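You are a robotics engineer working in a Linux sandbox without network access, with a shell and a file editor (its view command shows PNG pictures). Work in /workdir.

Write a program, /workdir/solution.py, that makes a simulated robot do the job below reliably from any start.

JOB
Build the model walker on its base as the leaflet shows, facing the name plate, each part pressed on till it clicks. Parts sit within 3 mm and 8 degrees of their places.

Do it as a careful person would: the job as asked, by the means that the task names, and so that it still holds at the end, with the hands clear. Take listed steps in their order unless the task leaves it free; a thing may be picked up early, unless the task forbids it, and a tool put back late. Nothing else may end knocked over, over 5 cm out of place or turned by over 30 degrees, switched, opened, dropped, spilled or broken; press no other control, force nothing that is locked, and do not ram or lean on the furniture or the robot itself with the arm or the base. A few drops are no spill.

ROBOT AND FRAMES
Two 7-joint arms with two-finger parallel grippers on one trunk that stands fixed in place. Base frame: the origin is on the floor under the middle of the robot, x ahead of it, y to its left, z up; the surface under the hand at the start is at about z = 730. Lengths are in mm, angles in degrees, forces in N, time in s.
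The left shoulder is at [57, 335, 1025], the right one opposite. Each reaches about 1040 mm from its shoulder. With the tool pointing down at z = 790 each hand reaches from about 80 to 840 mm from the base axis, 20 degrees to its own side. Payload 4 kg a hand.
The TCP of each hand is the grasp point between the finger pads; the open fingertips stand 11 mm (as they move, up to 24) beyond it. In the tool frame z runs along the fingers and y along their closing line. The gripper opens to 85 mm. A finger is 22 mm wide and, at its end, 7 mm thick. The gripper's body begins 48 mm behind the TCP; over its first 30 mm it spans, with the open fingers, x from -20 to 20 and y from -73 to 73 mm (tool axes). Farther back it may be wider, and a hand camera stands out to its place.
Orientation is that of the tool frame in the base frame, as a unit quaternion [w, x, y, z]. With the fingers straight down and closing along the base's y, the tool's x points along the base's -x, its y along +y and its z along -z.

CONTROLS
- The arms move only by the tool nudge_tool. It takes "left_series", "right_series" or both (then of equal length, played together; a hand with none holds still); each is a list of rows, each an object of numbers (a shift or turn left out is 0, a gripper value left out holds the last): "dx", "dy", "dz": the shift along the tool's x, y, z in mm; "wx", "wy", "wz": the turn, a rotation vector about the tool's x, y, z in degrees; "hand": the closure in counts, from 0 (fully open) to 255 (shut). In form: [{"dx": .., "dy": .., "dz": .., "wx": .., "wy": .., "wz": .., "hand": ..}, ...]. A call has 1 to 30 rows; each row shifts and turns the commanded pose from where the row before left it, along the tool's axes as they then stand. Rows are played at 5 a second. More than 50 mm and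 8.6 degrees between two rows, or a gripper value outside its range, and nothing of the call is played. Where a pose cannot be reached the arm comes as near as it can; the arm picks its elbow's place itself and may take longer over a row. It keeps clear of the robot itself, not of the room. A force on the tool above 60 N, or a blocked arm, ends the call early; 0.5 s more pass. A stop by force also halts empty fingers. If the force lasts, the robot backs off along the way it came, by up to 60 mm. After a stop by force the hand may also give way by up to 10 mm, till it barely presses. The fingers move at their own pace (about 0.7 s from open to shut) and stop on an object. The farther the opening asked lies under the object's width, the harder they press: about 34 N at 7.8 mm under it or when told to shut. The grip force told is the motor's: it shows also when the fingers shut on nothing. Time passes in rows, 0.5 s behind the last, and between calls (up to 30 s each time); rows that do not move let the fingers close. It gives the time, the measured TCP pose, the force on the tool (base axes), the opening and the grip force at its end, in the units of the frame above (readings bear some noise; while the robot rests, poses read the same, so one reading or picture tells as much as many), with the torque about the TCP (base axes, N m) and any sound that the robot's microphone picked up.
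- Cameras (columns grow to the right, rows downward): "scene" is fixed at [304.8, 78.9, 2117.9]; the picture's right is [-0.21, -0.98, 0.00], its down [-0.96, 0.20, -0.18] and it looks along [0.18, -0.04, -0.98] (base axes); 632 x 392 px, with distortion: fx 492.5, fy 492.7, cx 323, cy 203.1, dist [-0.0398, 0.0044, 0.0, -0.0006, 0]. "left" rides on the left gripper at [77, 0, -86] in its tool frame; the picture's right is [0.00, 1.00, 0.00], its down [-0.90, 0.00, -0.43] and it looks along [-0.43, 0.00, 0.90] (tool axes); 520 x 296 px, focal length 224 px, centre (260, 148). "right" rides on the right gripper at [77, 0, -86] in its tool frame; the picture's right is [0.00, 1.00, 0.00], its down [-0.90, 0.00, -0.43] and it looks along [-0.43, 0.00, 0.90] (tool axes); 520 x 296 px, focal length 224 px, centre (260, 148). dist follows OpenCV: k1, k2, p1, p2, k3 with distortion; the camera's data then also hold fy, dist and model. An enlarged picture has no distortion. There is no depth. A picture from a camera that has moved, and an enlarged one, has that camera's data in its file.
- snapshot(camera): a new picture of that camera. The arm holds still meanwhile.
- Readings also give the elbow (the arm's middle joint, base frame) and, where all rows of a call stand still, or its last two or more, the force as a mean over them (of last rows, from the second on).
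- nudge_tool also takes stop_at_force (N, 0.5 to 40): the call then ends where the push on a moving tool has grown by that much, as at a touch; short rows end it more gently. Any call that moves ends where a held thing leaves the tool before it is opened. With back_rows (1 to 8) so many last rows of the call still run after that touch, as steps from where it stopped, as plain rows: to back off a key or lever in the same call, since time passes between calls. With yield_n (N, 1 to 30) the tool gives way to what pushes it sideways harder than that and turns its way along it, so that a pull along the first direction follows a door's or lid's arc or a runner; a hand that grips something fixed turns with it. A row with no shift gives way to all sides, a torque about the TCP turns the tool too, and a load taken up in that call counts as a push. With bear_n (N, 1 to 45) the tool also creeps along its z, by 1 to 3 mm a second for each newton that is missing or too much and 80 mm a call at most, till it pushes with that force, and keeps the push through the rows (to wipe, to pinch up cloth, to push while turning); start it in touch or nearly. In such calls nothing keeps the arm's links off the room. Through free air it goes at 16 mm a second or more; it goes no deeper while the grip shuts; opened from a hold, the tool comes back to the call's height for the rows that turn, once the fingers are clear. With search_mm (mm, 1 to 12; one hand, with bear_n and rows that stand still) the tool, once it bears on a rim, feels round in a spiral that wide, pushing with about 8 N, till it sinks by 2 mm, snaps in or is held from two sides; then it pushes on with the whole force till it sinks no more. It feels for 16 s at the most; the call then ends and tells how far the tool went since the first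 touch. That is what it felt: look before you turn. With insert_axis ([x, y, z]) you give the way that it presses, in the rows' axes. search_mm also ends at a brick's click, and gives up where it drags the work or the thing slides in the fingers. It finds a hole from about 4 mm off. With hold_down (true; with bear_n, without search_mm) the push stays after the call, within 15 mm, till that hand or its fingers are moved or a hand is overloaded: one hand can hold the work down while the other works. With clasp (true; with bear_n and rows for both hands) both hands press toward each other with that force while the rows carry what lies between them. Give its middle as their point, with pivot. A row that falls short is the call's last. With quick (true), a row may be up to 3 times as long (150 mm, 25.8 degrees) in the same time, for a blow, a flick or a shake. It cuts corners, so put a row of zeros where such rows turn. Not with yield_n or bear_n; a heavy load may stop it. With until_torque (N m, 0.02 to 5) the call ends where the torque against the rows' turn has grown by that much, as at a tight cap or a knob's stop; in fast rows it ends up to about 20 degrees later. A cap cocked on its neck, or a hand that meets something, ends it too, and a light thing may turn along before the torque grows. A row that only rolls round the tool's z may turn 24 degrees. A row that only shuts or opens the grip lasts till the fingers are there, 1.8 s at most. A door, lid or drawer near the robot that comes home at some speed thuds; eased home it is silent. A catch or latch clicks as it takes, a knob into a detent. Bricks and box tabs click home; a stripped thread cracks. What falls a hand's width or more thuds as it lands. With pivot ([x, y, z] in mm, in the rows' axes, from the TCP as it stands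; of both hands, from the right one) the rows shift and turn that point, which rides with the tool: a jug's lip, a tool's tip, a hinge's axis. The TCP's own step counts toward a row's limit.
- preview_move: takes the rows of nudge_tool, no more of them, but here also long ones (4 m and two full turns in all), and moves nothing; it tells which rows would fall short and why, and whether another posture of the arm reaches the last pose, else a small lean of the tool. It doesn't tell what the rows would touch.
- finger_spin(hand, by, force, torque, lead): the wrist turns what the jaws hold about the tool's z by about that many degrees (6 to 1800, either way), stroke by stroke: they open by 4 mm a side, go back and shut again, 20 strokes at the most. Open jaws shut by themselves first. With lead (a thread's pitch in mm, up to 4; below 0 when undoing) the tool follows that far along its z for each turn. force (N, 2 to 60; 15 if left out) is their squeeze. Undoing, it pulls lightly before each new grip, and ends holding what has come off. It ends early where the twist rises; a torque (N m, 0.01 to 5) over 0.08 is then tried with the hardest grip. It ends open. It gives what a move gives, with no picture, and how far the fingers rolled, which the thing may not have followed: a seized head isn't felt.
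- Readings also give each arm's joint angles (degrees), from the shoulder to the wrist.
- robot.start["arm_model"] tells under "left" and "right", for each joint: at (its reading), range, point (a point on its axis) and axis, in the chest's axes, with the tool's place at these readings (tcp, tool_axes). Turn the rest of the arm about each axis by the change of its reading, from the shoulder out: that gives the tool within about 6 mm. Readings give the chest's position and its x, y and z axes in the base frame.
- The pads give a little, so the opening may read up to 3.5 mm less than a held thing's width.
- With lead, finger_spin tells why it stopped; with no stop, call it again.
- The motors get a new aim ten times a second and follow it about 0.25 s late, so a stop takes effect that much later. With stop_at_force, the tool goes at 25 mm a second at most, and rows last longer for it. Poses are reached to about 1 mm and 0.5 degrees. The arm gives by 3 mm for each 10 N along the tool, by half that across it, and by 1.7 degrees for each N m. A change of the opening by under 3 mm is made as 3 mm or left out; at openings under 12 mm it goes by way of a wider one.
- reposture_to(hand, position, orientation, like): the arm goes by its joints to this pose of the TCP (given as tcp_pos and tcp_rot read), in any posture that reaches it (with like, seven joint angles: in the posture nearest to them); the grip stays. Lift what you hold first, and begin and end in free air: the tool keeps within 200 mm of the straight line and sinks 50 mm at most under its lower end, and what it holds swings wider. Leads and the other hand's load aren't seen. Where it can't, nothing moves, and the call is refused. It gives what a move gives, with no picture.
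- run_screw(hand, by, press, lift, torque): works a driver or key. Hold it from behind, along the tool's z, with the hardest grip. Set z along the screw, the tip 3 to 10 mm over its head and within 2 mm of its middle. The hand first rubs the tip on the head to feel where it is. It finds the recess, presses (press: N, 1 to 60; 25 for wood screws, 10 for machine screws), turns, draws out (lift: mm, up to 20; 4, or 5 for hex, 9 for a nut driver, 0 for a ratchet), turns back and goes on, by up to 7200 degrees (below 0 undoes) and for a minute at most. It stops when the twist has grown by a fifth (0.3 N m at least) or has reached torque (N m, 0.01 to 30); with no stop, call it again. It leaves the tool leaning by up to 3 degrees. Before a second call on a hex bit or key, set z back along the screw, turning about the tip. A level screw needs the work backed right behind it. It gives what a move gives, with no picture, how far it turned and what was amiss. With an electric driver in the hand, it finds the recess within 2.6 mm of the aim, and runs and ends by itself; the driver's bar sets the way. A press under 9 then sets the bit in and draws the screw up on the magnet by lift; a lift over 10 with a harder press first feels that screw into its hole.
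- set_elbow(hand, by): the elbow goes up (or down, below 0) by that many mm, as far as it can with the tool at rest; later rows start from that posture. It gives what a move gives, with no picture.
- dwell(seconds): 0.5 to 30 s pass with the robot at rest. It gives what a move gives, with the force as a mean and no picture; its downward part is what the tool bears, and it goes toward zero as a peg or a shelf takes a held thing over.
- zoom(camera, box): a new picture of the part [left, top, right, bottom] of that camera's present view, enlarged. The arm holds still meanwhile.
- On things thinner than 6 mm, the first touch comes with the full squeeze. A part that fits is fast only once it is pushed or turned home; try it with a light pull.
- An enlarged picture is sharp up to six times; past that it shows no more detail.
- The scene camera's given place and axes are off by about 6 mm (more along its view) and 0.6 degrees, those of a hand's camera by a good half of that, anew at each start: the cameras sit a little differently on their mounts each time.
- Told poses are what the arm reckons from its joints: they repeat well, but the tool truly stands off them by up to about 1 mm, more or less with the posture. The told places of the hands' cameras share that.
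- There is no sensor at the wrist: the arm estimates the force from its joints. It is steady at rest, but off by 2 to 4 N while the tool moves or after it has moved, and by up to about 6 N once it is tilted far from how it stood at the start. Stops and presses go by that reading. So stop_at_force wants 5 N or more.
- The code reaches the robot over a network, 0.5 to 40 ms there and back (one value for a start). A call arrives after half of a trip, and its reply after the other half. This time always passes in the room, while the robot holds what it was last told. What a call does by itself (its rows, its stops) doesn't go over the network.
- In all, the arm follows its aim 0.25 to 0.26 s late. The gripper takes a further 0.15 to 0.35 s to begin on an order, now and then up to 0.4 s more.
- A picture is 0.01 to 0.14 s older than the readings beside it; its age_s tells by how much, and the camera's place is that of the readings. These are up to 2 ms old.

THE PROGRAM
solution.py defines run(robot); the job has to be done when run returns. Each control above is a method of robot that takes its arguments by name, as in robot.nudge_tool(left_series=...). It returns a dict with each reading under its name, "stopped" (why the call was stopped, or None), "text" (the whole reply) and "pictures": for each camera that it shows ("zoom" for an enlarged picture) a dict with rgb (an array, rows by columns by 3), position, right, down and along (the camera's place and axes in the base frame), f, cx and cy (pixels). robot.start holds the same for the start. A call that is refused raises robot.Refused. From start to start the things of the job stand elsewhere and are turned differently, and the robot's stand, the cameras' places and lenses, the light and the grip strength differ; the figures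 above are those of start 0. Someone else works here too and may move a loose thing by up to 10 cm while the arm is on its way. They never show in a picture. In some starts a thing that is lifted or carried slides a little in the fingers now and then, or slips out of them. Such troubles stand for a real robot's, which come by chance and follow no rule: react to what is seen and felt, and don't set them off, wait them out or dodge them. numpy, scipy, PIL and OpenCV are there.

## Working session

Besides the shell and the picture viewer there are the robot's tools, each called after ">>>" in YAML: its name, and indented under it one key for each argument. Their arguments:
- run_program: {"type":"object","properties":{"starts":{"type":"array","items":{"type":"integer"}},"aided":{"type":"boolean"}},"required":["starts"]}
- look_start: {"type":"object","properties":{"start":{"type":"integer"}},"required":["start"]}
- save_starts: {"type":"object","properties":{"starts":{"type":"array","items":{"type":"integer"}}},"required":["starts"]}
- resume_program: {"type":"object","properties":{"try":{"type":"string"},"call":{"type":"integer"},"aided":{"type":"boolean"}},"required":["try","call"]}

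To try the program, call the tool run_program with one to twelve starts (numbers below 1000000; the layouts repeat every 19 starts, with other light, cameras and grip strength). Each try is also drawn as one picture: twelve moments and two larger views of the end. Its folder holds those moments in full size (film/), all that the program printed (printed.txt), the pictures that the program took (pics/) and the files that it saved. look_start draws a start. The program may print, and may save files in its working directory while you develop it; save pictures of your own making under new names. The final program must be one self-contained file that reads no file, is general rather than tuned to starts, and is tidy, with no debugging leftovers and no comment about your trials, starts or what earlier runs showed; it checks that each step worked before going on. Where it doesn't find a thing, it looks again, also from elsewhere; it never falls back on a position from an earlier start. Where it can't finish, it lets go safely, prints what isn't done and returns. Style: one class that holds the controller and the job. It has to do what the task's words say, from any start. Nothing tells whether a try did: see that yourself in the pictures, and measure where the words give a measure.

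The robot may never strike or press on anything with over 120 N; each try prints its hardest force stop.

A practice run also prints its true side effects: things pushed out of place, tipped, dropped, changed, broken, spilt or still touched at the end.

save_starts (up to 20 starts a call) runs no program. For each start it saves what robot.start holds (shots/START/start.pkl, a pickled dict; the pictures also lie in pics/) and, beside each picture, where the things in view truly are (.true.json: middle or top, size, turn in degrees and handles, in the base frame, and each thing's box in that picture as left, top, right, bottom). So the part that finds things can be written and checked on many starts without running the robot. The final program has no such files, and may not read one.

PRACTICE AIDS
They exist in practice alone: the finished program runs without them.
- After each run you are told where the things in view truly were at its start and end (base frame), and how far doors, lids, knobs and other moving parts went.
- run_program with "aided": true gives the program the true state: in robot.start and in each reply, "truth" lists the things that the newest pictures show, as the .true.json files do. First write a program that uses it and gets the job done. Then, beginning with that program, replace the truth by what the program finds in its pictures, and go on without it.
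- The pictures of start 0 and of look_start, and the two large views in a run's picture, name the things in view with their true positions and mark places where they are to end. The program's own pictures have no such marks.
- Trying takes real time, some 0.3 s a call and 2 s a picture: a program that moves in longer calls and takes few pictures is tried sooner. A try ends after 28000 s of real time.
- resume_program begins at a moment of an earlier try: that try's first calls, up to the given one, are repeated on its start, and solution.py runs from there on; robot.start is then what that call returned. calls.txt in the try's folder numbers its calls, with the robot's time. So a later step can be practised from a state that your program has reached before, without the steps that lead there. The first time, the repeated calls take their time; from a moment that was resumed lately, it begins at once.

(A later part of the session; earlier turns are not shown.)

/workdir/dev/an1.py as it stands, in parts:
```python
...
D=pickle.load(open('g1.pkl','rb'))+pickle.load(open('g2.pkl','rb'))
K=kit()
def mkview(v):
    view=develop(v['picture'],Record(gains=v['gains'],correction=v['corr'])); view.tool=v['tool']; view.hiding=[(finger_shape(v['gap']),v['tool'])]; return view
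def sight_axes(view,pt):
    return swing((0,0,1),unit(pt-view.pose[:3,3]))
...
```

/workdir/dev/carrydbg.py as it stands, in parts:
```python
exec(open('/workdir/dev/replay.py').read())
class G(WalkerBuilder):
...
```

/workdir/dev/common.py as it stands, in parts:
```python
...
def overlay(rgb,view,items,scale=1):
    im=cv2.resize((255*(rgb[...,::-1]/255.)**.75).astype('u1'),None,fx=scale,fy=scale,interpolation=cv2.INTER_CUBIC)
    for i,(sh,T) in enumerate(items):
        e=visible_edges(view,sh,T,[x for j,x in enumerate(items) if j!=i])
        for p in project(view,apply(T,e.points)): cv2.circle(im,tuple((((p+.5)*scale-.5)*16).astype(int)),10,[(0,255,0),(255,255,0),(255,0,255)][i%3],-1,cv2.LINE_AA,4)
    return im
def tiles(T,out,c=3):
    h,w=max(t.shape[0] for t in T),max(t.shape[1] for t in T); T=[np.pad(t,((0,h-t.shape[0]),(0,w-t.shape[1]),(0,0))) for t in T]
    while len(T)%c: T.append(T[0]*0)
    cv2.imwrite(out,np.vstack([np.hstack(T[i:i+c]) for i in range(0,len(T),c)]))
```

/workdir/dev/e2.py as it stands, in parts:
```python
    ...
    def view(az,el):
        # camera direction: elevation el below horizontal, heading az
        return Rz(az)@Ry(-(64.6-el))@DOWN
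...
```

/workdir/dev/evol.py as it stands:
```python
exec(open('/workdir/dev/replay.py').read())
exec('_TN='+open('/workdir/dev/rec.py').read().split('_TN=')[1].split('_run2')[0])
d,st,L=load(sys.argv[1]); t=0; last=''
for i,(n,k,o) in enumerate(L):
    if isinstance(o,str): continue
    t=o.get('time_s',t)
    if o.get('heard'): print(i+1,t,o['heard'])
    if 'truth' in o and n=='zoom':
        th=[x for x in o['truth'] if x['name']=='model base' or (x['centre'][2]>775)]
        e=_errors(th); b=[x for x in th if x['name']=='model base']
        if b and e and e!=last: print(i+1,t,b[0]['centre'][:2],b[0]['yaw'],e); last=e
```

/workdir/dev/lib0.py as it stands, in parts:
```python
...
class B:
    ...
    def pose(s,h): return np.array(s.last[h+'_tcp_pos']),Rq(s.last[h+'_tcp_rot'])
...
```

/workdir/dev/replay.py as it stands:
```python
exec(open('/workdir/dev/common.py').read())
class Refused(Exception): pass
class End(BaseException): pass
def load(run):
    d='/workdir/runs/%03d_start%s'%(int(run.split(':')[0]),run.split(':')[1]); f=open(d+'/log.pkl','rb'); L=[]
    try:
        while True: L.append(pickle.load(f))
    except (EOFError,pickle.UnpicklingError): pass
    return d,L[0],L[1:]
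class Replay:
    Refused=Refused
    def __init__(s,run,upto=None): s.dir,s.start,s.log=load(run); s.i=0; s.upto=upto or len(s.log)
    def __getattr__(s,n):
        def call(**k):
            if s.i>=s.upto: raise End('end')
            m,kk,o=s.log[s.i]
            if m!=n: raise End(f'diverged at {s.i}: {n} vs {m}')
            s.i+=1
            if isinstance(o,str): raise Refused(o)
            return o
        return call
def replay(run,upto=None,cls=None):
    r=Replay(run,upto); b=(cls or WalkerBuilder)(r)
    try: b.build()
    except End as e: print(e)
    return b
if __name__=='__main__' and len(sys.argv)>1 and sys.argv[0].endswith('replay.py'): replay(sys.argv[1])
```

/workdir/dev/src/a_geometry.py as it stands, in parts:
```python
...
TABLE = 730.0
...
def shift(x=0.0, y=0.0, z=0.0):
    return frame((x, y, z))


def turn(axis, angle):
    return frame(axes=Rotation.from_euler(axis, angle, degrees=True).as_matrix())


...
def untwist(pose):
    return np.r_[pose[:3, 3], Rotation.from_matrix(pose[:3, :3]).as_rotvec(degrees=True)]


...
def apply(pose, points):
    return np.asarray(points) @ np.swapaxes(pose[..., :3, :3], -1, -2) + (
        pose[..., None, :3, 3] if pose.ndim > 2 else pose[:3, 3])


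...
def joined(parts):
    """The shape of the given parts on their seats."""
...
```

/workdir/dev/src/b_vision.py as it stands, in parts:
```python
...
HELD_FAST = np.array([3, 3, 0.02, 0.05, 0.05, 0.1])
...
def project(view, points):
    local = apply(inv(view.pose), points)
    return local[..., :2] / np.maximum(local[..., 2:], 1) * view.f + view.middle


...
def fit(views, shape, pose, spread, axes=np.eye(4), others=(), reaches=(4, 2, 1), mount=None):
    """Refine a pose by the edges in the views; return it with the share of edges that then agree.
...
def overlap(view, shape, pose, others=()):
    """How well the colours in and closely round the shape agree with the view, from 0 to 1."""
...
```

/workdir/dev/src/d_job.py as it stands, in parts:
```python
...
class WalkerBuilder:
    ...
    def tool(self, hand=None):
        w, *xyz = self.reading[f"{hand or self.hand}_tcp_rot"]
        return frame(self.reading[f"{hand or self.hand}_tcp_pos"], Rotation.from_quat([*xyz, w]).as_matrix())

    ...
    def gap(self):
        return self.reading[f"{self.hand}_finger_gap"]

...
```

```bash
cd /workdir && grep -v -e sight -e '  gap' -e leaflet -e 'scene error' runs/018_start11/say.txt | cut -c1-170 | sed -n '1,200p' | awk '$1>165 || /ERR/'; cd dev; python3 evol.py 18:11 | grep -v snap | tail -12
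```

```text
 172.9 s  straight leg: right 33>60 w18, right 15>15 w17
 185.6 s    held 1.34 1.39 changed [ 1.2 -0.3 -0.6 -0.2  0.2 -0.8]
 190.3 s  straight leg: right 15>15 w17
 204.8 s    held 1.39 1.38 changed [ 0.7 -0.2  0.4  0.   0.  -0. ]
 204.8 s    walker 1.39 changed [-0.   0.2 -0.5 -0.6 -0.6  0. ]
 204.8 s    play []
 207.3 s    held 1.37 1.38 changed [-0.   0.1 -0.  -0.   0.  -0. ]
 207.3 s    walker 1.39 changed [-0.1 -0.2  0.2  0.1 -0.1  0. ]
 207.3 s    play []
 218.3 s    push 8.5/2 7.6/4 7.2/6 7.0/7 6.6/9 5.4/10 5.0/12 4.4/14 0.3/10 click
 219.2 s    aside [0. 0.] air [-0.2 -0.3 11. ] landed [1.  0.5]
 221.6 s  the straight leg has clicked home
 221.6 s  hip: right 15>15 w62.2
 237.6 s    held 1.48 1.49 changed [ 0.5 -0.3  0.3 -0.   0.   0. ]
 237.6 s    walker 1.29 changed [ 0.1  0.2 -0.8 -0.2 -0.1  0.2]
 237.6 s    play [[0.1, -0.4, -0.1], [0.3, 0.8, -0.2]]
 240.1 s    held 1.47 1.47 changed [ 0.  -0.1  0.  -0.   0.   0. ]
 240.1 s    walker 1.35 changed [-0.  -0.1  0.7 -0.  -0.3 -0. ]
 240.1 s    play [[-0.1, 0.6, 0.2], [0.2, 0.5, -0.1]]
 245.5 s    push 9.8/3 9.8/4 9.8/6 tip
 246.4 s    aside [0. 0.] air [ 0.7  0.4 10.1] landed [0.5 0.3]
 257.3 s    push 8.4/3 7.6/4 7.2/6 7.0/7 6.6/9 5.4/10 5.2/12 4.5/14 4.0/16 0.4/14 click
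 258.2 s    aside [-0.5 -1. ] air [-0.3 -1.2 10.4] landed [-0.7 -0.6]
 261.4 s  the hip has clicked home
 261.4 s  torso: right 15>15 w76.2
 281.7 s    held 1.40 1.40 changed [-0.1 -0.3 -0.1 -0.  -0.   0. ]
 281.7 s    walker 1.31 changed [-0.5 -0.2 -0.4  0.2  0.2 -0.7]
 281.7 s    play [[-0.1, 0.1, 0.0]]
 284.0 s    held 1.39 1.40 changed [-0. -0. -0. -0. -0.  0.]
 284.0 s    walker 1.31 changed [ 0.4  0.4  0.5 -0.1 -0.1  0.2]
 284.0 s    play [[-0.0, 0.3, 0.0]]
 294.0 s    push 9.0/2 7.9/4 7.5/6 7.2/8 7.0/9 5.7/9 5.0/12 4.6/12 0.6/11 click
 294.9 s    aside [0. 0.] air [-0.5  0.4 10.9] landed [-0.   0.4]
 298.1 s  the torso has clicked home
 298.1 s  claw arm: right 8>8 w22, right 38>60 w22, left 15>15 w22
 314.4 s    held 1.47 1.49 changed [ 0.4 -0.   0.2 -0.   0.   0.1]
 320.0 s  claw arm: right 38>60 w22, left 15>15 w22
 338.6 s    held 1.51 1.52 changed [ 0.5 -0.3  0.4  0.   0.  -0. ]
 344.2 s  claw arm: left 15>15 w22
 374.3 s    held 1.35 1.38 changed [ 0.4  0.8  0.2  0.   0.  -0. ]
 374.3 s    walker 1.34 changed [ 0.3 -0.1  0.3  0.  -0.5  0.7]
 374.3 s    play [[0.1, 0.1, 0.1]]
 376.9 s    held 1.31 1.32 changed [ 0.  -0.1  0.   0.   0.  -0. ]
 376.9 s    walker 1.35 changed [-0.1 -0.  -0.5 -0.   0.1 -0.1]
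 376.9 s    play [[0.1, 0.1, -0.2]]
 385.3 s    push 8.3/2 6.9/5 6.5/6 5.9/8 5.0/9 4.2/11 3.7/12 0.2/11 click
 386.3 s    aside [0. 0.] air [0.3 0.6 8.9] landed [0.5 0.4]
 388.5 s  the claw arm has clicked home
 388.5 s  lamp arm: left 12>60 w22, left 30>30 w22
 403.6 s    held 1.28 1.30 changed [ 0.2  0.4  0.2 -0.   0.   0. ]
 408.5 s  lamp arm: left 30>30 w22
 427.1 s    held 1.32 1.42 changed [-1.5  0.4  2.7 -0.1 -0.3 -0.4]
 427.1 s    walker 1.24 changed [-0.   0.5  0.2  0.5 -0.2 -2.4]
 427.1 s    play [[0.1, -0.2, 0.3]]
 427.1 s  trouble: the lamp arm has shifted too far in the fingers
 434.6 s  lamp arm: left 15>16 w22
 448.6 s    held 1.29 1.33 changed [ 0.6  0.6  0.4 -0.  -0.   0. ]
 448.6 s    walker 1.36 changed [-0.6 -0.1 -0.9 -0.1 -0.1  0.8]
 448.6 s    play [[0.1, 0.0, 0.0]]
 451.3 s    held 1.31 1.33 changed [ 0.1 -0.   0.   0.  -0.  -0. ]
 451.3 s    walker 1.36 changed [ 0.7 -0.4  0.5 -0.1 -0.2  1.4]
 451.3 s    play [[-0.2, 0.0, 0.1]]
 461.4 s    push 7.6/2 6.7/3 5.9/5 5.8/6 4.9/8 3.9/8 3.5/9 2.6/12 1.9/13 -1.8/11 click
 462.3 s    aside [0. 0.] air [-0.3 -0.3  8.5] landed [ 0.7 -2.4]
 464.7 s  the lamp arm has clicked home
 464.7 s  head: right 15>15 w26
 487.2 s    held 1.34 1.34 changed [ 0.4 -0.4  0.3  0.   0.  -0. ]
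 487.2 s    walker 1.32 changed [-0.9  0.3  1.9  0.3  1.5  0. ]
 487.2 s    play [[0.2, -0.5, -0.0]]
 489.4 s    held 1.38 1.38 changed [ 0.  0.  0.  0.  0. -0.]
 489.4 s    walker 1.32 changed [ 0.2  0.5 -0.   0.   0.1  0. ]
 489.4 s    play [[0.2, -0.5, -0.0]]
 494.9 s    push 7.6/-1 7.5/2 7.5/3 7.5/5 tip
 495.7 s    aside [0. 0.] air [ 0.3  0.  10.2] landed [0.1 0.3]
 501.6 s    push 7.8/1 7.7/3 7.6/6 7.6/6 tip
 502.3 s    aside [ 0. -1.] air [ 0.2 -1.1 10.2] landed [ 0.2 -1. ]
 508.1 s    push 8.1/-0 7.6/1 7.6/4 7.5/5 tip
 508.8 s    aside [-1.5  0.5] air [-1.8  0.7 10.2] landed [-0.9  0.4]
 520.4 s    push 7.7/0 7.3/1 6.4/2 5.4/3 5.3/5 4.8/7 3.8/8 3.3/10 2.9/11 2.7/13 2.1/15 -1.3/14 click
 521.5 s    aside [1.5 1. ] air [ 1.7  0.6 10.2] landed [1.9 2.3]
 523.8 s  the head has clicked home
 529.0 s  the walker is built
ERR bent 0.3,0.7,0.4/0/1 stra 0.3,-0.1,-0.6/-1/0 hip 0.0,1.8,0.5/-1/2 tors -0.0,2.8,0.5/-1/2 claw 0.9,2.3,1.2/1/2 lamp -0.2,1.9,1.2/0/2 head -0.6,3.2,0.5/-1/1
291 374.3 [716.0, 32.0] -79.0  bent 0.3,0.7,0.4/0/1 stra 0.3,-0.1,0.4/-1/0 hip -0.2,0.8,0.5/0/1 tors -0.2,1.9,0.5/0/1 claw -11.3,2.6,25.2/0/0
295 376.9 [716.0, 32.0] -79.0  bent 0.3,0.7,0.4/0/1 stra 0.3,-0.1,0.4/-1/0 hip -0.2,0.8,0.5/0/1 tors -0.2,1.9,0.5/0/1 claw -0.3,1.5,11.2/0/1
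313 396.0 [716.0, 32.0] -79.0  bent 0.3,0.7,0.4/-1/0 stra 0.3,-0.1,0.4/-1/0 hip -0.2,0.8,0.5/-1/0 tors -0.4,0.9,0.5/-1/1 claw -0.3,1.5,0.2/0/1
321 403.6 [716.0, 32.0] -79.0  bent 0.3,0.7,0.4/-1/0 stra 0.3,-0.1,0.4/-1/0 hip -0.2,0.8,0.5/-1/0 tors -0.4,0.9,0.5/-1/1 claw -0.3,1.5,0.2/0/1 lamp -52.0,-165.2,-64.8/-71/1
330 418.3 [716.0, 32.0] -79.0  bent 0.3,0.7,0.4/-1/0 stra 0.3,-0.1,0.4/-1/0 hip -0.2,0.8,0.5/-1/0 tors -0.4,0.9,0.5/-1/1 claw -0.3,1.5,0.2/0/1
340 427.1 [716.0, 32.0] -79.0  bent 0.3,0.7,0.4/-1/0 stra 0.3,-0.1,0.4/-1/0 hip -0.2,0.8,0.5/-1/0 tors -0.4,0.9,0.5/-1/1 claw -0.3,1.5,0.2/0/1 lamp 10.8,0.8,26.2/0/1
349 440.0 [716.0, 32.0] -79.0  bent 0.3,0.7,0.4/-1/0 stra 0.3,-0.1,0.4/-1/0 hip -0.2,0.8,0.5/-1/0 tors -0.4,0.9,0.5/-1/1 claw -0.3,1.5,0.2/0/1
359 448.6 [716.0, 32.0] -79.0  bent 0.3,0.7,0.4/-1/0 stra 0.3,-0.1,0.4/-1/0 hip -0.2,0.8,0.5/-1/0 tors -0.4,0.9,0.5/-1/1 claw -0.3,1.5,0.2/0/1 lamp 10.2,-2.1,25.2/-3/0
363 451.3 [716.0, 32.0] -79.0  bent 0.3,0.7,0.4/-1/0 stra 0.3,-0.1,0.4/-1/0 hip -0.2,0.8,0.5/-1/0 tors -0.4,0.9,0.5/-1/1 claw -0.3,1.5,0.2/0/1 lamp -1.8,-0.8,11.2/-2/1
386 478.3 [716.0, 32.0] -79.0  bent 0.3,0.7,0.4/0/0 stra 0.3,-0.1,0.4/-1/0 hip -0.2,0.8,0.5/-1/0 tors 0.6,0.7,0.5/0/3 claw 0.5,0.3,4.2/1/2 lamp 1.4,-0.4,-0.8/0/1
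395 487.2 [716.0, 32.0] -79.0  bent 0.3,0.7,0.4/0/0 stra 0.3,-0.1,0.4/-1/0 hip -0.2,0.8,0.5/-1/0 tors 0.6,0.7,0.5/0/3 claw 0.5,0.3,4.2/1/2 lamp 1.4,-0.4,-0.8/0/1 head -2.0,1.4,26.5/-1/1
399 489.4 [716.0, 32.0] -79.0  bent 0.3,0.7,0.4/0/0 stra 0.3,-0.1,0.4/-1/0 hip -0.2,0.8,0.5/-1/0 tors 0.6,0.7,0.5/0/3 claw 0.5,0.3,3.2/1/2 lamp 1.4,-0.4,-0.8/0/1 head 2.0,0.6,16.5/-1/1
```

```bash
cd /workdir && for s in 8 10 11 12 13; do echo $s $(grep -o -e 'tip$' -e 'click$' -e 'jam$' -e 'pop$' runs/018_start$s/say.txt | tr '\n' ' '); done; awk '$1>340 && $1<490' runs/018_start10/say.txt | grep -v -e sight| cut -c1-230
```

```text
8 click click click click click click tip tip tip click
10 click click click click click click tip tip tip tip click
11 click click tip click click click click tip tip tip click
12 click click click click click click tip tip tip tip tip tip tip tip tip tip tip tip tip tip tip tip tip tip click
13 click click click click click jam click click
 343.5 s    push 7.3/2 6.2/4 5.7/5 5.2/7 4.2/8 3.3/10 2.3/12 2.0/13 -1.8/11 click
 344.4 s    aside [0. 0.] air [0.5 0.4 8.5] landed [2.  1.8]
 346.7 s  the claw arm has clicked home
 346.7 s  lamp arm: left 27>45 w22
 360.7 s    gap 22.0 of 22, force 33.0 off [-0.4 -0.1 -0.1  0.1 -0.1 -0.2]
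 365.9 s    held 1.29 1.40 changed [-2.  -0.1  3.6  0.1  0.3 -0.1]
 365.9 s    walker 1.34 changed [ 0.5 -0.3  0.1 -0.1 -1.3  0.3]
 365.9 s    play [[0.7, 1.0, 2.0]]
 365.9 s  trouble: the lamp arm has shifted too far in the fingers
 373.7 s  lamp arm: left 15>16 w22
 388.0 s    gap 22.0 of 22, force 33.2 off [-0.6  0.1  0.2  0.   0.4 -0.3]
 391.0 s    held 1.19 1.34 changed [-0.1 -0.1 -0.8  0.4  1.2 -0.5]
 391.0 s    walker 1.36 changed [-1.2  0.3  0.2  0.1 -0.6  0.9]
 391.0 s    play [[0.0, 0.2, 0.1]]
 393.7 s    held 1.34 1.34 changed [ 0.  0.  0.  0. -0. -0.]
 393.7 s    walker 1.35 changed [-0.  -0.2  0.2 -0.1 -0.4  0.4]
 393.7 s    play [[0.2, 0.2, 0.2]]
 402.1 s    push 7.9/1 5.7/2 5.2/4 4.3/5 3.7/7 2.0/8 1.5/9 -1.6/7 click
 403.0 s    aside [0. 0.] air [-0.3 -0.9  9.5] landed [-0.7 -1.8]
 406.1 s  the lamp arm has clicked home
 406.1 s  head: left 15>15 w26
 418.0 s    gap 25.9 of 26, force 32.7 off [-0.1  0.4 -0.3 -0.1 -0.4 -0.2]
 421.6 s    held 1.29 1.33 changed [ 0.3 -0.5  0.2 -0.   0.   0. ]
 421.6 s    walker 1.27 changed [-1.  -0.7  1.1 -0.6  1.5  1. ]
 421.6 s    play [[-0.0, -0.3, -0.1]]
 424.1 s    held 1.31 1.38 changed [-2.5 -0.9  5.3 -0.3 -9.1 -0.2]
 424.1 s    walker 1.27 changed [ 0.6  0.  -0.2 -0.1 -0.2  0.1]
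 424.1 s    play [[-0.0, -0.3, -0.1]]
 429.3 s    push 15.3/2 15.2/4 15.2/7 tip
 430.2 s    aside [0. 0.] air [ 1.3 -0.4 15.3] landed [ 1.4 -0.3]
 435.3 s    push 15.2/3 15.2/6 15.0/8 tip
 436.2 s    aside [-0.5  0. ] air [ 0.3 -0.6 15.3] landed [ 0.7 -0.4]
 441.2 s    push 15.1/3 15.1/5 15.0/8 tip
 442.1 s    aside [-1.   0.5] air [ 0.2 -0.1 15.2] landed [ 0.1 -0. ]
 447.2 s    push 15.0/2 14.9/5 14.9/8 tip
 448.1 s    aside [-1.5  0. ] air [-0.8 -0.2 15.2] landed [-0.5  0.1]
 463.8 s  trouble: the move was stopped in row 1 (left hand): the arm was blocked (hand on something outside); the commanded pose is now the measured one
 475.4 s  head: left 1>1 w26
```

```bash
cd /workdir/dev && cat > an4.py <<'EOF'
src=open('/workdir/dev/an1.py').read().split("if __name__")[0]; exec(src)
T=[]
for i in map(int,sys.argv[1:]):
    d=D[i]; v=d['views'][-1]; view=mkview(v); P=K[d['name']]; W=v['walker']
    others=[(joined([K[o] for o in d['built']]),W)]
    g=view.tool@inv(d['grasp']); ax=sight_axes(view,apply(g,P.centre))
    t,ag=fit([view],P,g,HELD_FAST,ax,others)
    im=overlay(v['picture']['rgb'],view,[(P,t)]+others,3); raw=cv2.resize((255*(v['picture']['rgb'][...,::-1]/255.)**.75).astype('u1'),None,fx=3,fy=3,interpolation=cv2.INTER_CUBIC)
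    c=(project(view,apply(t,P.centre))*3).astype(int); r=int(3*view.f*30/norm(apply(t,P.centre)-view.pose[:3,3]))
    for x in (raw,im):
        x=np.pad(x,((r,r),(r,r),(0,0))); T.append(cv2.resize(x[c[1]:c[1]+2*r,c[0]:c[0]+2*r],(400,400),interpolation=cv2.INTER_AREA))
tiles(T,'o.png',4)
EOF
python3 an4.py 6 21 29 44 51 58
```

```text
(no output)
```

View /workdir/dev/o.png

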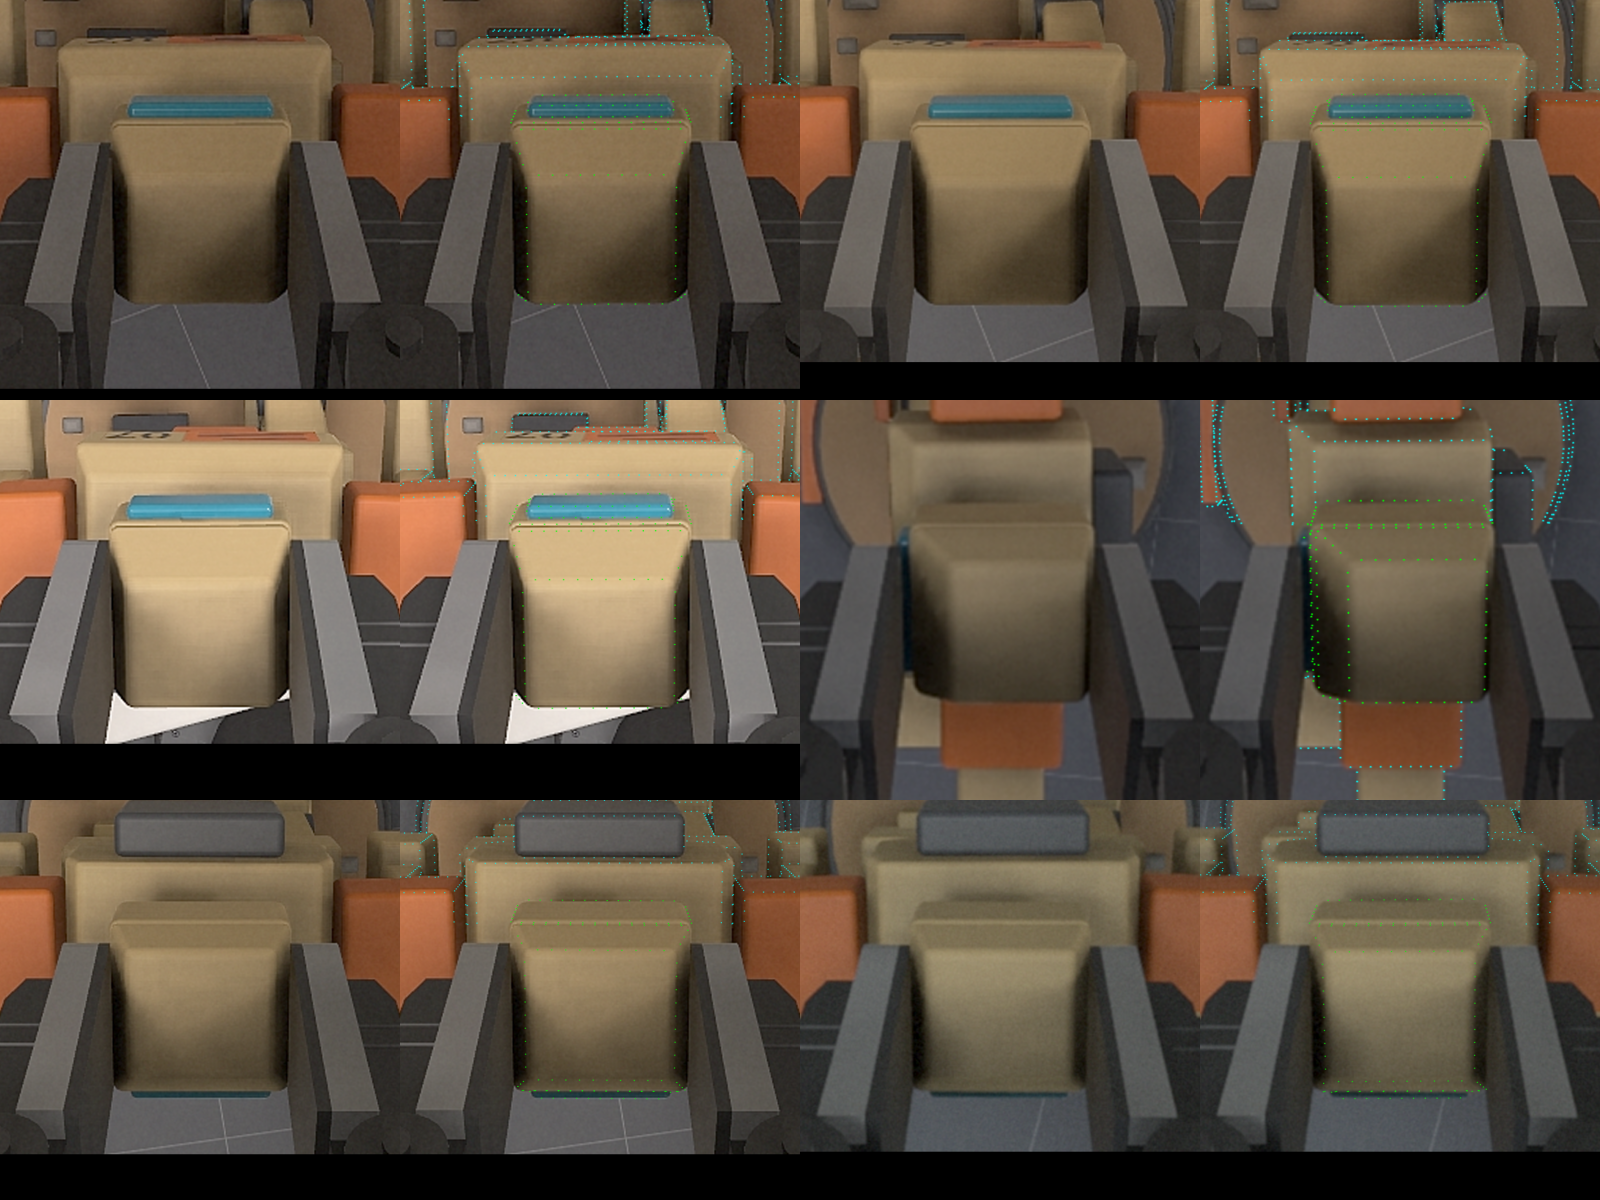

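```bash
cd /workdir/dev && cat > gather.py <<'EOF'
exec(open('/workdir/dev/replay.py').read())
data=[]
class G(WalkerBuilder):
    def say(s,t): pass
    def look(s,*a,**k):
        s.lastview=super().look(*a,**k); return s.lastview
    def fetch(s,name,move):
        r=super().fetch(name,move)
        if r: s.grasp=s.held.tool.copy(); s.planned=move.grip.tool; s.views=[]
        return r
    def see_joint(s):
        w=s.poses['walker'].copy()
        r=super().see_joint(); v=s.lastview
        s.views.append(dict(picture=v.picture,pose=v.pose,tool=v.tool,gap=s.gap(),gains=s.cameras[s.hand].gains.copy(),corr=s.cameras[s.hand].correction.copy(),before=w,walker=s.poses['walker'].copy(),held=s.held.tool.copy()))
        return r
    def press(s,seat):
        d=dict(run=RUN,name=s.held.name,built=list(s.built),grasp=s.grasp,planned=s.planned,views=list(s.views),seat=seat,held=s.held.tool.copy(),width=s.held.width,hand=s.hand,pecks=[])
        data.append(d); return super().press(seat)
    def push(s,piece,h):
        s.rec=[s.tool()]; r=super().push(piece,h); data[-1]['pecks'].append((r,s.rec)); s.rec=None; return r
    def nudge(s,rows,**o):
        r=super().nudge(rows,**o)
        if getattr(s,'rec',None) is not None: s.rec.append(s.tool())
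        return r
for RUN in sys.argv[2:]:
    replay(RUN,cls=G); print(RUN,len(data),flush=True)
pickle.dump(data,open(sys.argv[1],'wb'))
EOF
export OMP_NUM_THREADS=1 OPENBLAS_NUM_THREADS=1; (python3 gather.py g3.pkl 18:8 18:10 18:11 > g1.txt 2>&1 &) ; python3 gather.py g4.pkl 18:12 18:13; sleep 100; cat g1.txt; awk '$1>400' ../runs/018_start12/say.txt | grep -v -e sight | cut -c1-130 | grep -v 'push' | head -50
```

```text
18:12 9
18:13 17
18:8 7
18:10 15
18:11 22
 402.3 s    aside [-1.   0.5] air [-0.8  0.7 12.1] landed [0.1 0.3]
 408.2 s    aside [-1.5  0. ] air [-0.8 -0.1 11.8] landed [-0.8 -0.1]
 417.9 s    aside [0. 2.] air [-0.6  1.6 10.8] landed [1.2 1. ]
 428.6 s    aside [-1.  2.] air [-1.6  1.2 10.2] landed [0.6 0.8]
 438.5 s    aside [-1.  2.] air [-0.8  1.2 10.9] landed [0.2 1.2]
 448.3 s    aside [-2.   1.5] air [-1.6  0.6 10.5] landed [-1.4  0.1]
 458.9 s    aside [ 2. -1.] air [ 2.5 -1.3 12.1] landed [ 4.2 -0.4]
 462.4 s    held 1.32 1.37 changed [ 0.   0.1  0.   0.  -0.  -0. ]
 462.4 s    walker 1.13 changed [-0.1 -1.1 -0.5  1.   0.1  2.1]
 462.4 s    play [[1.3, 0.1, -0.1]]
 465.7 s    held 1.45 1.48 changed [ 0.1 -0.   0.1  0.  -0.  -0. ]
 465.7 s    walker 1.16 changed [ 0.1  0.1  0.3  0.4  0.2 -0.9]
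 465.7 s    play [[0.2, -0.3, -0.0]]
 471.7 s    aside [0. 0.] air [ 0.2 -0.2 13.1] landed [ 0.3 -0.2]
 477.6 s    aside [-0.5  1. ] air [-0.4  0.6 13.2] landed [-0.3  0.4]
 483.5 s    aside [-1. -1.] air [-0.3 -0.4 13. ] landed [-0.3 -0.6]
 489.4 s    aside [1.5 1. ] air [ 1.7  0.3 13. ] landed [2. 0.]
 495.3 s    aside [-2.  0.] air [-1.3  0.1 13. ] landed [-1.9  0.2]
 501.3 s    aside [0.5 2. ] air [ 0.9  0.7 13.1] landed [1.6 0.5]
 507.4 s    aside [-0.5  2. ] air [-0.3  1.5 12.7] landed [0.  1.5]
 513.3 s    aside [ 0. -2.] air [ 0.6 -0.1 12.6] landed [ 1.6 -0.5]
 519.8 s    aside [-0.5 -2. ] air [ 0.  -1.5 12.8] landed [-0.8 -1.4]
 522.7 s  trouble: the hand fell short of its pose
 530.1 s  head: left 30>28 w26
 540.0 s    gap 25.8 of 26, force 36.3 off [ 0.1 -0.4  0.3  0.2  0.2  0.2]
 542.8 s    held 1.37 1.40 changed [ 0.6  0.2  0.4 -0.  -0.   0. ]
 542.8 s    walker 1.25 changed [-0.2 -0.9 -0.1 -0.8 -0.  -0.6]
 542.8 s    play [[0.1, -0.5, -0.0]]
 545.1 s    held 1.45 1.52 changed [-1.2 -0.2 -1.3 -0.2  5.   0.1]
 545.1 s    walker 1.27 changed [-0.   0.1  0.5  0.1 -0.2 -0.1]
 545.1 s    play [[0.1, 0.0, -0.0]]
 556.6 s    aside [0. 0.] air [-0.6 -1.2 11.1] landed [ 1.  -0.2]
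 558.8 s  the head has clicked home
 564.7 s  the walker is built
ERR bent -0.6,0.2,0.4/0/0 stra -0.3,-1.5,0.4/-1/2 hip 0.1,-1.2,0.5/-3/2 tors 0.0,-2.2,0.5/-3/2 claw -0.5,1.2,0.2/-5/3 lamp -0.5,-3
```

```bash
cd /workdir/dev && cat > an5.py <<'EOF'
src=open('/workdir/dev/an1.py').read().split("if __name__")[0]; exec(src)
D2=pickle.load(open('g3.pkl','rb'))+pickle.load(open('g4.pkl','rb'))
for d in D:
    d['pecks']=[('tip' if '~' in d['trace'] else 'click',[d['steps'][2][0],d['steps'][3][0],d['steps'][4][0]])]
ALL=D2+[d for i,d in enumerate(D) if i not in (20,22,40,59,60,1)]
def level(W): return shift(*W[:2,3],TABLE)@turn('z',untwist(W)[5])
STRICT=np.array([20,20,.01,.01,.01,20])
def judge(view,P,pose,spread,axes,others):
    pose,ag=fit([view],P,pose,spread,axes,others,(4,2,1)); return pose,overlap(view,P,pose,others)+.6*ag
def estimate(d):
    v=d['views'][-1]; view=mkview(v); P=K[d['name']]; WS=joined([K[o] for o in d['built']]); W0=level(v['walker'])
    g=view.tool@inv(d['grasp']); ax=sight_axes(view,apply(g,P.centre))
    H,sc=judge(view,P,g,HELD_FAST,ax,[(WS,W0)])
    if 'leg' in d['name']: H=view.tool@inv(d['held'])
    W,_=fit([view],WS,W0,STRICT,np.eye(4),[(P,H)])
    out={'cur':(d['held'],d['seat']),'strict':(inv(H)@view.tool,W@P.seat)}
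    for key,sp in (('par',np.array([3,3,.01,1,1,1])),('par0',np.array([3,3,.01,.01,.01,1]))):
        offs=[]
        for p in P.parents:
            if p=='base': continue
            due=W@K[p].seat; others=[(K[o],W@K[o].seat) for o in d['built'] if o!=p]+[(P,H)]
            q,ag=fit([view],K[p],due,sp,np.eye(4),others,(3,2,1)); pt=(inv(K[p].seat)@P.seat)[:3,3]+(0,0,P.peg_height)
            offs.append((apply(q,pt)-apply(due,pt))*(ag>.5))
        out[key]=(inv(H)@view.tool,shift(*np.mean(offs or [np.zeros(3)],0))@W@P.seat)
    return out
if __name__=='__main__':
  S={}
  for d in ALL:
    E=estimate(d); s=f"{d['run']} {d['name'][:6]:6}"
    for k,(h,seat) in E.items():
        o=[(r,untwist(inv(seat)@rec[1]@inv(h))) for r,rec in d['pecks']]
        for r,x in o: S.setdefault((k,r,d['name']=='head'),[]).append(norm(x[:2]))
        if d['name']=='head' or o[0][0]=='tip': s+=f"\n      {k:6} z{o[0][1][2]:.1f} "+' '.join(f"{r[0].upper() if r=='click' else ''}({x[0]:.1f},{x[1]:.1f})" for r,x in o[:9])
    if '\n' in s: print(s)
  for k in sorted(S): print(k,len(S[k]),np.percentile(S[k],[10,50,90,100]).round(1))
EOF
python3 an5.py
```

```text
18:8 head  
      cur    z9.5 (-0.0,-0.1) (-0.7,-1.2) (-1.3,0.2) C(1.5,-0.0)
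      strict z9.0 (-0.1,-0.1) (-0.8,-1.2) (-1.4,0.2) C(1.4,-0.0)
      par    z9.1 (-0.1,-0.1) (-0.8,-1.2) (-1.4,0.3) C(1.4,0.0)
      par0   z9.0 (-0.1,-0.2) (-0.7,-1.3) (-1.3,0.2) C(1.4,-0.1)
18:10 head  
      cur    z15.3 (-0.2,1.4) (0.5,0.4) (0.2,0.2) (0.5,-0.2)
      strict z9.9 (-1.6,-4.0) (-0.9,-4.9) (-1.1,-5.2) (-0.9,-5.5)
      par    z9.9 (-1.2,-4.2) (-0.5,-5.1) (-0.7,-5.4) (-0.5,-5.8)
      par0   z9.9 (-1.1,-4.3) (-0.4,-5.2) (-0.6,-5.5) (-0.4,-5.8)
18:10 head  
      cur    z8.7 C(0.6,0.1)
      strict z9.0 C(0.2,-0.2)
      par    z9.0 C(0.6,-0.4)
      par0   z9.0 C(0.5,0.0)
18:11 hip   
      cur    z9.8 (-0.3,0.6) C(1.4,-0.9)
      strict z9.8 (-1.0,1.5) C(0.7,-0.0)
      par    z10.0 (-0.7,2.0) C(0.9,0.4)
      par0   z9.8 (-0.9,1.6) C(0.8,0.1)
18:11 head  
      cur    z7.6 (0.2,0.1) (1.3,-0.1) (-1.0,-1.5) C(-0.4,1.5)
      strict z9.2 (1.5,0.2) (2.7,0.1) (0.3,-1.4) C(1.0,1.7)
      par    z9.2 (0.3,0.4) (1.4,0.2) (-0.9,-1.2) C(-0.2,1.9)
      par0   z9.2 (0.3,0.2) (1.5,0.0) (-0.9,-1.4) C(-0.2,1.7)
18:12 head  
      cur    z12.6 (-1.1,-0.9) (0.5,-0.4) (0.6,0.3) (-0.3,1.0) (1.3,0.3) (1.5,1.3) (1.6,1.3) (0.7,1.4) (-0.9,-2.9)
      strict z11.4 (-1.0,-4.9) (0.6,-4.4) (0.7,-3.7) (-0.1,-2.9) (1.5,-3.7) (1.6,-2.7) (1.7,-2.6) (0.8,-2.6) (-0.8,-6.9)
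      par    z11.4 (-1.0,-4.7) (0.6,-4.3) (0.7,-3.5) (-0.2,-2.8) (1.4,-3.5) (1.6,-2.5) (1.7,-2.5) (0.8,-2.4) (-0.9,-6.7)
      par0   z11.4 (-0.9,-4.8) (0.6,-4.3) (0.7,-3.6) (-0.1,-2.8) (1.5,-3.6) (1.7,-2.6) (1.7,-2.5) (0.9,-2.5) (-0.8,-6.8)
18:12 head  
      cur    z13.3 (-0.2,-0.1) (0.3,0.5) (-0.6,0.1) (0.1,-1.6) (-0.0,1.7) (0.7,-1.1) (1.4,0.5) (-0.3,-0.9) (-2.0,1.4)
      strict z11.6 (0.4,-8.5) (0.9,-7.9) (0.1,-8.2) (0.8,-10.0) (0.6,-6.7) (1.4,-9.4) (2.0,-7.8) (0.3,-9.3) (-1.4,-6.8)
      par    z11.6 (0.4,-8.5) (0.9,-7.9) (0.1,-8.2) (0.8,-10.0) (0.6,-6.7) (1.4,-9.4) (2.0,-7.8) (0.3,-9.3) (-1.4,-6.8)
      par0   z11.6 (0.4,-8.5) (0.9,-7.9) (0.1,-8.2) (0.8,-10.0) (0.6,-6.7) (1.4,-9.4) (2.0,-7.8) (0.3,-9.3) (-1.4,-6.8)
18:12 head  
      cur    z8.9 C(-0.5,-0.4)
      strict z11.1 C(-0.4,-3.8)
      par    z11.1 C(-0.4,-1.7)
      par0   z11.1 C(-0.4,-1.8)
18:13 head  
      cur    z8.0 C(0.1,-0.3)
      strict z9.1 C(0.4,-0.7)
      par    z9.1 C(0.0,-0.6)
      par0   z9.1 C(0.1,-0.7)
15:1 torso 
      cur    z8.8 (0.7,0.0)
      strict z9.2 (2.4,-2.3)
      par    z9.2 (2.4,-2.3)
      par0   z9.2 (2.4,-2.3)
15:1 head  
      cur    z8.7 C(0.4,0.3)
      strict z8.1 C(-0.2,-0.3)
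      par    z8.1 C(0.2,-0.1)
      par0   z8.1 C(0.2,-0.2)
15:2 head  
      cur    z9.2 C(-0.5,-0.3)
      strict z9.5 C(-0.6,0.2)
      par    z9.5 C(-1.3,-0.8)
      par0   z9.5 C(-1.1,-0.8)
15:3 hip   
      cur    z9.5 (-0.3,0.2)
      strict z9.5 (-0.6,0.6)
      par    z9.5 (-0.4,0.3)
      par0   z9.5 (-0.4,0.6)
15:3 lamp a
      cur    z7.1 (0.9,-0.2)
      strict z8.1 (-0.9,-0.5)
      par    z7.9 (1.4,-0.4)
      par0   z8.1 (1.5,-0.4)
15:3 head  
      cur    z11.3 (-0.6,-0.3)
      strict z11.4 (0.3,-1.4)
      par    z11.4 (-0.5,-1.1)
      par0   z11.4 (-0.5,-1.2)
15:4 head  
      cur    z8.6 C(0.1,0.5)
      strict z10.3 C(-0.1,-1.0)
      par    z10.3 C(0.2,-0.4)
      par0   z10.3 C(0.2,-0.6)
16:3 head  
      cur    z8.0 C(0.2,0.6)
      strict z7.9 C(-1.0,-0.2)
      par    z7.9 C(0.0,0.2)
      par0   z7.9 C(0.1,-0.0)
16:5 straig
      cur    z8.4 (0.1,0.3)
      strict z9.4 (-0.4,1.3)
      par    z9.4 (-0.4,1.3)
      par0   z9.4 (-0.4,1.3)
16:5 hip   
      cur    z9.1 (-0.1,-0.6)
      strict z8.6 (-0.7,-0.8)
      par    z8.7 (0.1,-0.9)
      par0   z8.6 (-0.7,-0.8)
16:5 torso 
      cur    z9.5 (-0.3,0.5)
      strict z9.6 (-1.2,1.3)
      par    z9.6 (0.3,1.9)
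      par0   z9.6 (0.3,1.9)
16:5 head  
      cur    z9.8 C(1.3,-0.2)
      strict z8.7 C(-0.6,-0.3)
      par    z8.7 C(0.6,-0.2)
      par0   z8.7 C(0.6,-0.4)
16:6 hip   
      cur    z10.0 (1.5,0.3)
      strict z8.4 (1.2,0.7)
      par    z8.4 (1.6,0.4)
      par0   z8.4 (1.3,0.6)
16:6 head  
      cur    z9.9 C(-0.2,0.1)
      strict z11.2 C(0.3,0.6)
      par    z11.2 C(-0.1,0.7)
      par0   z11.2 C(-0.0,0.5)
16:7 head  
      cur    z12.0 (-0.3,0.7)
      strict z9.8 (0.6,-0.5)
      par    z9.8 (-0.7,-0.7)
      par0   z9.8 (-0.7,-0.9)
('cur', 'click', False) 70 [0.2 0.6 1.  2.2]
('cur', 'click', True) 11 [0.3 0.6 1.5 1.6]
('cur', 'jam', False) 1 [0.9 0.9 0.9 0.9]
('cur', 'tip', False) 8 [0.3 0.6 1.1 1.5]
('cur', 'tip', True) 30 [0.3 1.3 2.  3.1]
('par', 'click', False) 70 [0.3 0.6 1.5 2.9]
('par', 'click', True) 11 [0.3 0.7 1.8 1.9]
('par', 'jam', False) 1 [3.3 3.3 3.3 3.3]
('par', 'tip', False) 8 [0.8 1.6 2.5 3.3]
('par', 'tip', True) 30 [ 1.2  4.4  8.6 10. ]
('par0', 'click', False) 70 [0.3 0.6 1.6 2.9]
('par0', 'click', True) 11 [0.3 0.7 1.7 1.8]
('par0', 'jam', False) 1 [3.5 3.5 3.5 3.5]
('par0', 'tip', False) 8 [0.9 1.5 2.4 3.3]
('par0', 'tip', True) 30 [ 1.3  4.4  8.6 10. ]
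('strict', 'click', False) 70 [0.3 0.7 1.6 2.9]
('strict', 'click', True) 11 [0.3 0.8 2.  3.8]
('strict', 'jam', False) 1 [1.7 1.7 1.7 1.7]
('strict', 'tip', False) 8 [0.9 1.3 2.3 3.3]
('strict', 'tip', True) 30 [ 1.4  4.4  8.6 10. ]
```

```bash
cd /workdir/dev && cat > an6.py <<'EOF'
exec(open('/workdir/dev/an5.py').read().split("if __name__=='__main__':\n  S")[0])
T=[]
for d in D2:
    if d['name']=='head' and d['run'] in('18:10','18:12'):
        v=d['views'][-1]; view=mkview(v); P=K['head']; E=estimate(d); WS=joined([K[o] for o in d['built']])
        H=view.tool@inv(E['par'][0]); W=E['strict'][1]@inv(P.seat)
        c=(project(view,apply(H,P.centre))*3).astype(int); r=int(3*view.f*32/norm(apply(H,P.centre)-view.pose[:3,3]))
        print(d['run'],untwist(inv(d['grasp'])@d['held']).round(1),untwist(inv(d['grasp'])@E['par'][0]).round(1),[untwist(inv(d['grasp'])@x['held']).round(1) for x in d['views']][:2])
        for x in (overlay(v['picture']['rgb'],view,[(P,view.tool@inv(d['held'])),(WS,v['walker'])],3),overlay(v['picture']['rgb'],view,[(P,H),(WS,W)],3)):
            x=np.pad(x,((r,r),(r,r),(0,0))); T.append(cv2.resize(x[c[1]:c[1]+2*r,c[0]:c[0]+2*r],(450,450),interpolation=cv2.INTER_AREA))
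tiles(T[:2]+T[4:],'o.png',4)
EOF
python3 an6.py; awk '$1>365 && $1<400' ../runs/018_start12/say.txt | cut -c1-130
```

```text
18:10 [-2.3 -1.5  5.5 -0.3 -9.1 -0.2] [ 0.2 -0.6  0.2 -0.   0.  -0. ] [array([ 0.3, -0.5,  0.2, -0. ,  0. ,  0. ]), array([-2.3, -1.5,  5.5, -0.3, -9.1, -0.2])]
18:10 [-0.1 -0.5 -0.1 -0.   0.   0. ] [-0.1 -0.4 -0.1 -0.   0.   0. ] [array([-0.1, -0.4, -0.1, -0. ,  0. ,  0. ]), array([-0.1, -0.5, -0.1, -0. ,  0. ,  0. ])]
18:12 [-5.6 -0.1  3.3 -0.2 16.5  0.1] [ 0.3  0.1  0.2 -0.   0.  -0. ] [array([ 0.3,  0.1,  0.2,  0. ,  0. , -0. ]), array([-5.6, -0.1,  3.3, -0.2, 16.5,  0.1])]
18:12 [-5.4 -0.   3.4 -0.2 16.5  0.1] [ 0.3  0.1  0.2 -0.   0.   0. ] [array([ 0.3,  0.1,  0.2,  0. ,  0. , -0. ]), array([-5.6, -0.1,  3.3, -0.2, 16.5,  0.1])]
18:12 [-0.6 -0.  -0.9 -0.2  5.   0.1] [ 0.5  0.1  0.3 -0.  -0.   0. ] [array([ 0.6,  0.2,  0.4, -0. , -0. ,  0. ]), array([-0.6, -0. , -0.9, -0.2,  5. ,  0.1])]
 372.2 s    sight 1.47 moved [2.4 3.3]
 373.6 s    sight 1.46 moved [0.5 0.4]
 378.2 s    gap 25.8 of 26, force 36.0 off [ 0.3 -0.4 -0.6  0.1 -0.3  0.2]
 381.8 s    held 1.31 1.35 changed [ 0.3  0.1  0.2  0.   0.  -0. ]
 381.8 s    walker 1.20 changed [-0.2 -1.2  0.9 -0.9  0.9 -0.5]
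 381.8 s    play [[-0.0, 0.3, 0.0]]
 383.9 s    held 1.31 1.39 changed [-5.9 -0.2  3.1 -0.2 16.5  0.1]
 383.9 s    walker 1.17 changed [ 0.5  0.1 -0.3  0.  -0.  -0.1]
 383.9 s    play [[0.0, 0.2, -0.0]]
 389.4 s    push 12.6/2 12.4/4 12.3/6 tip
 390.3 s    aside [0. 0.] air [ 0.3 -0.8 12.7] landed [ 0.1 -1.7]
 395.5 s    push 12.2/2 12.2/5 12.1/7 tip
 396.4 s    aside [0.  0.5] air [ 0.3  0.6 12.2] landed [0.9 0.3]
```

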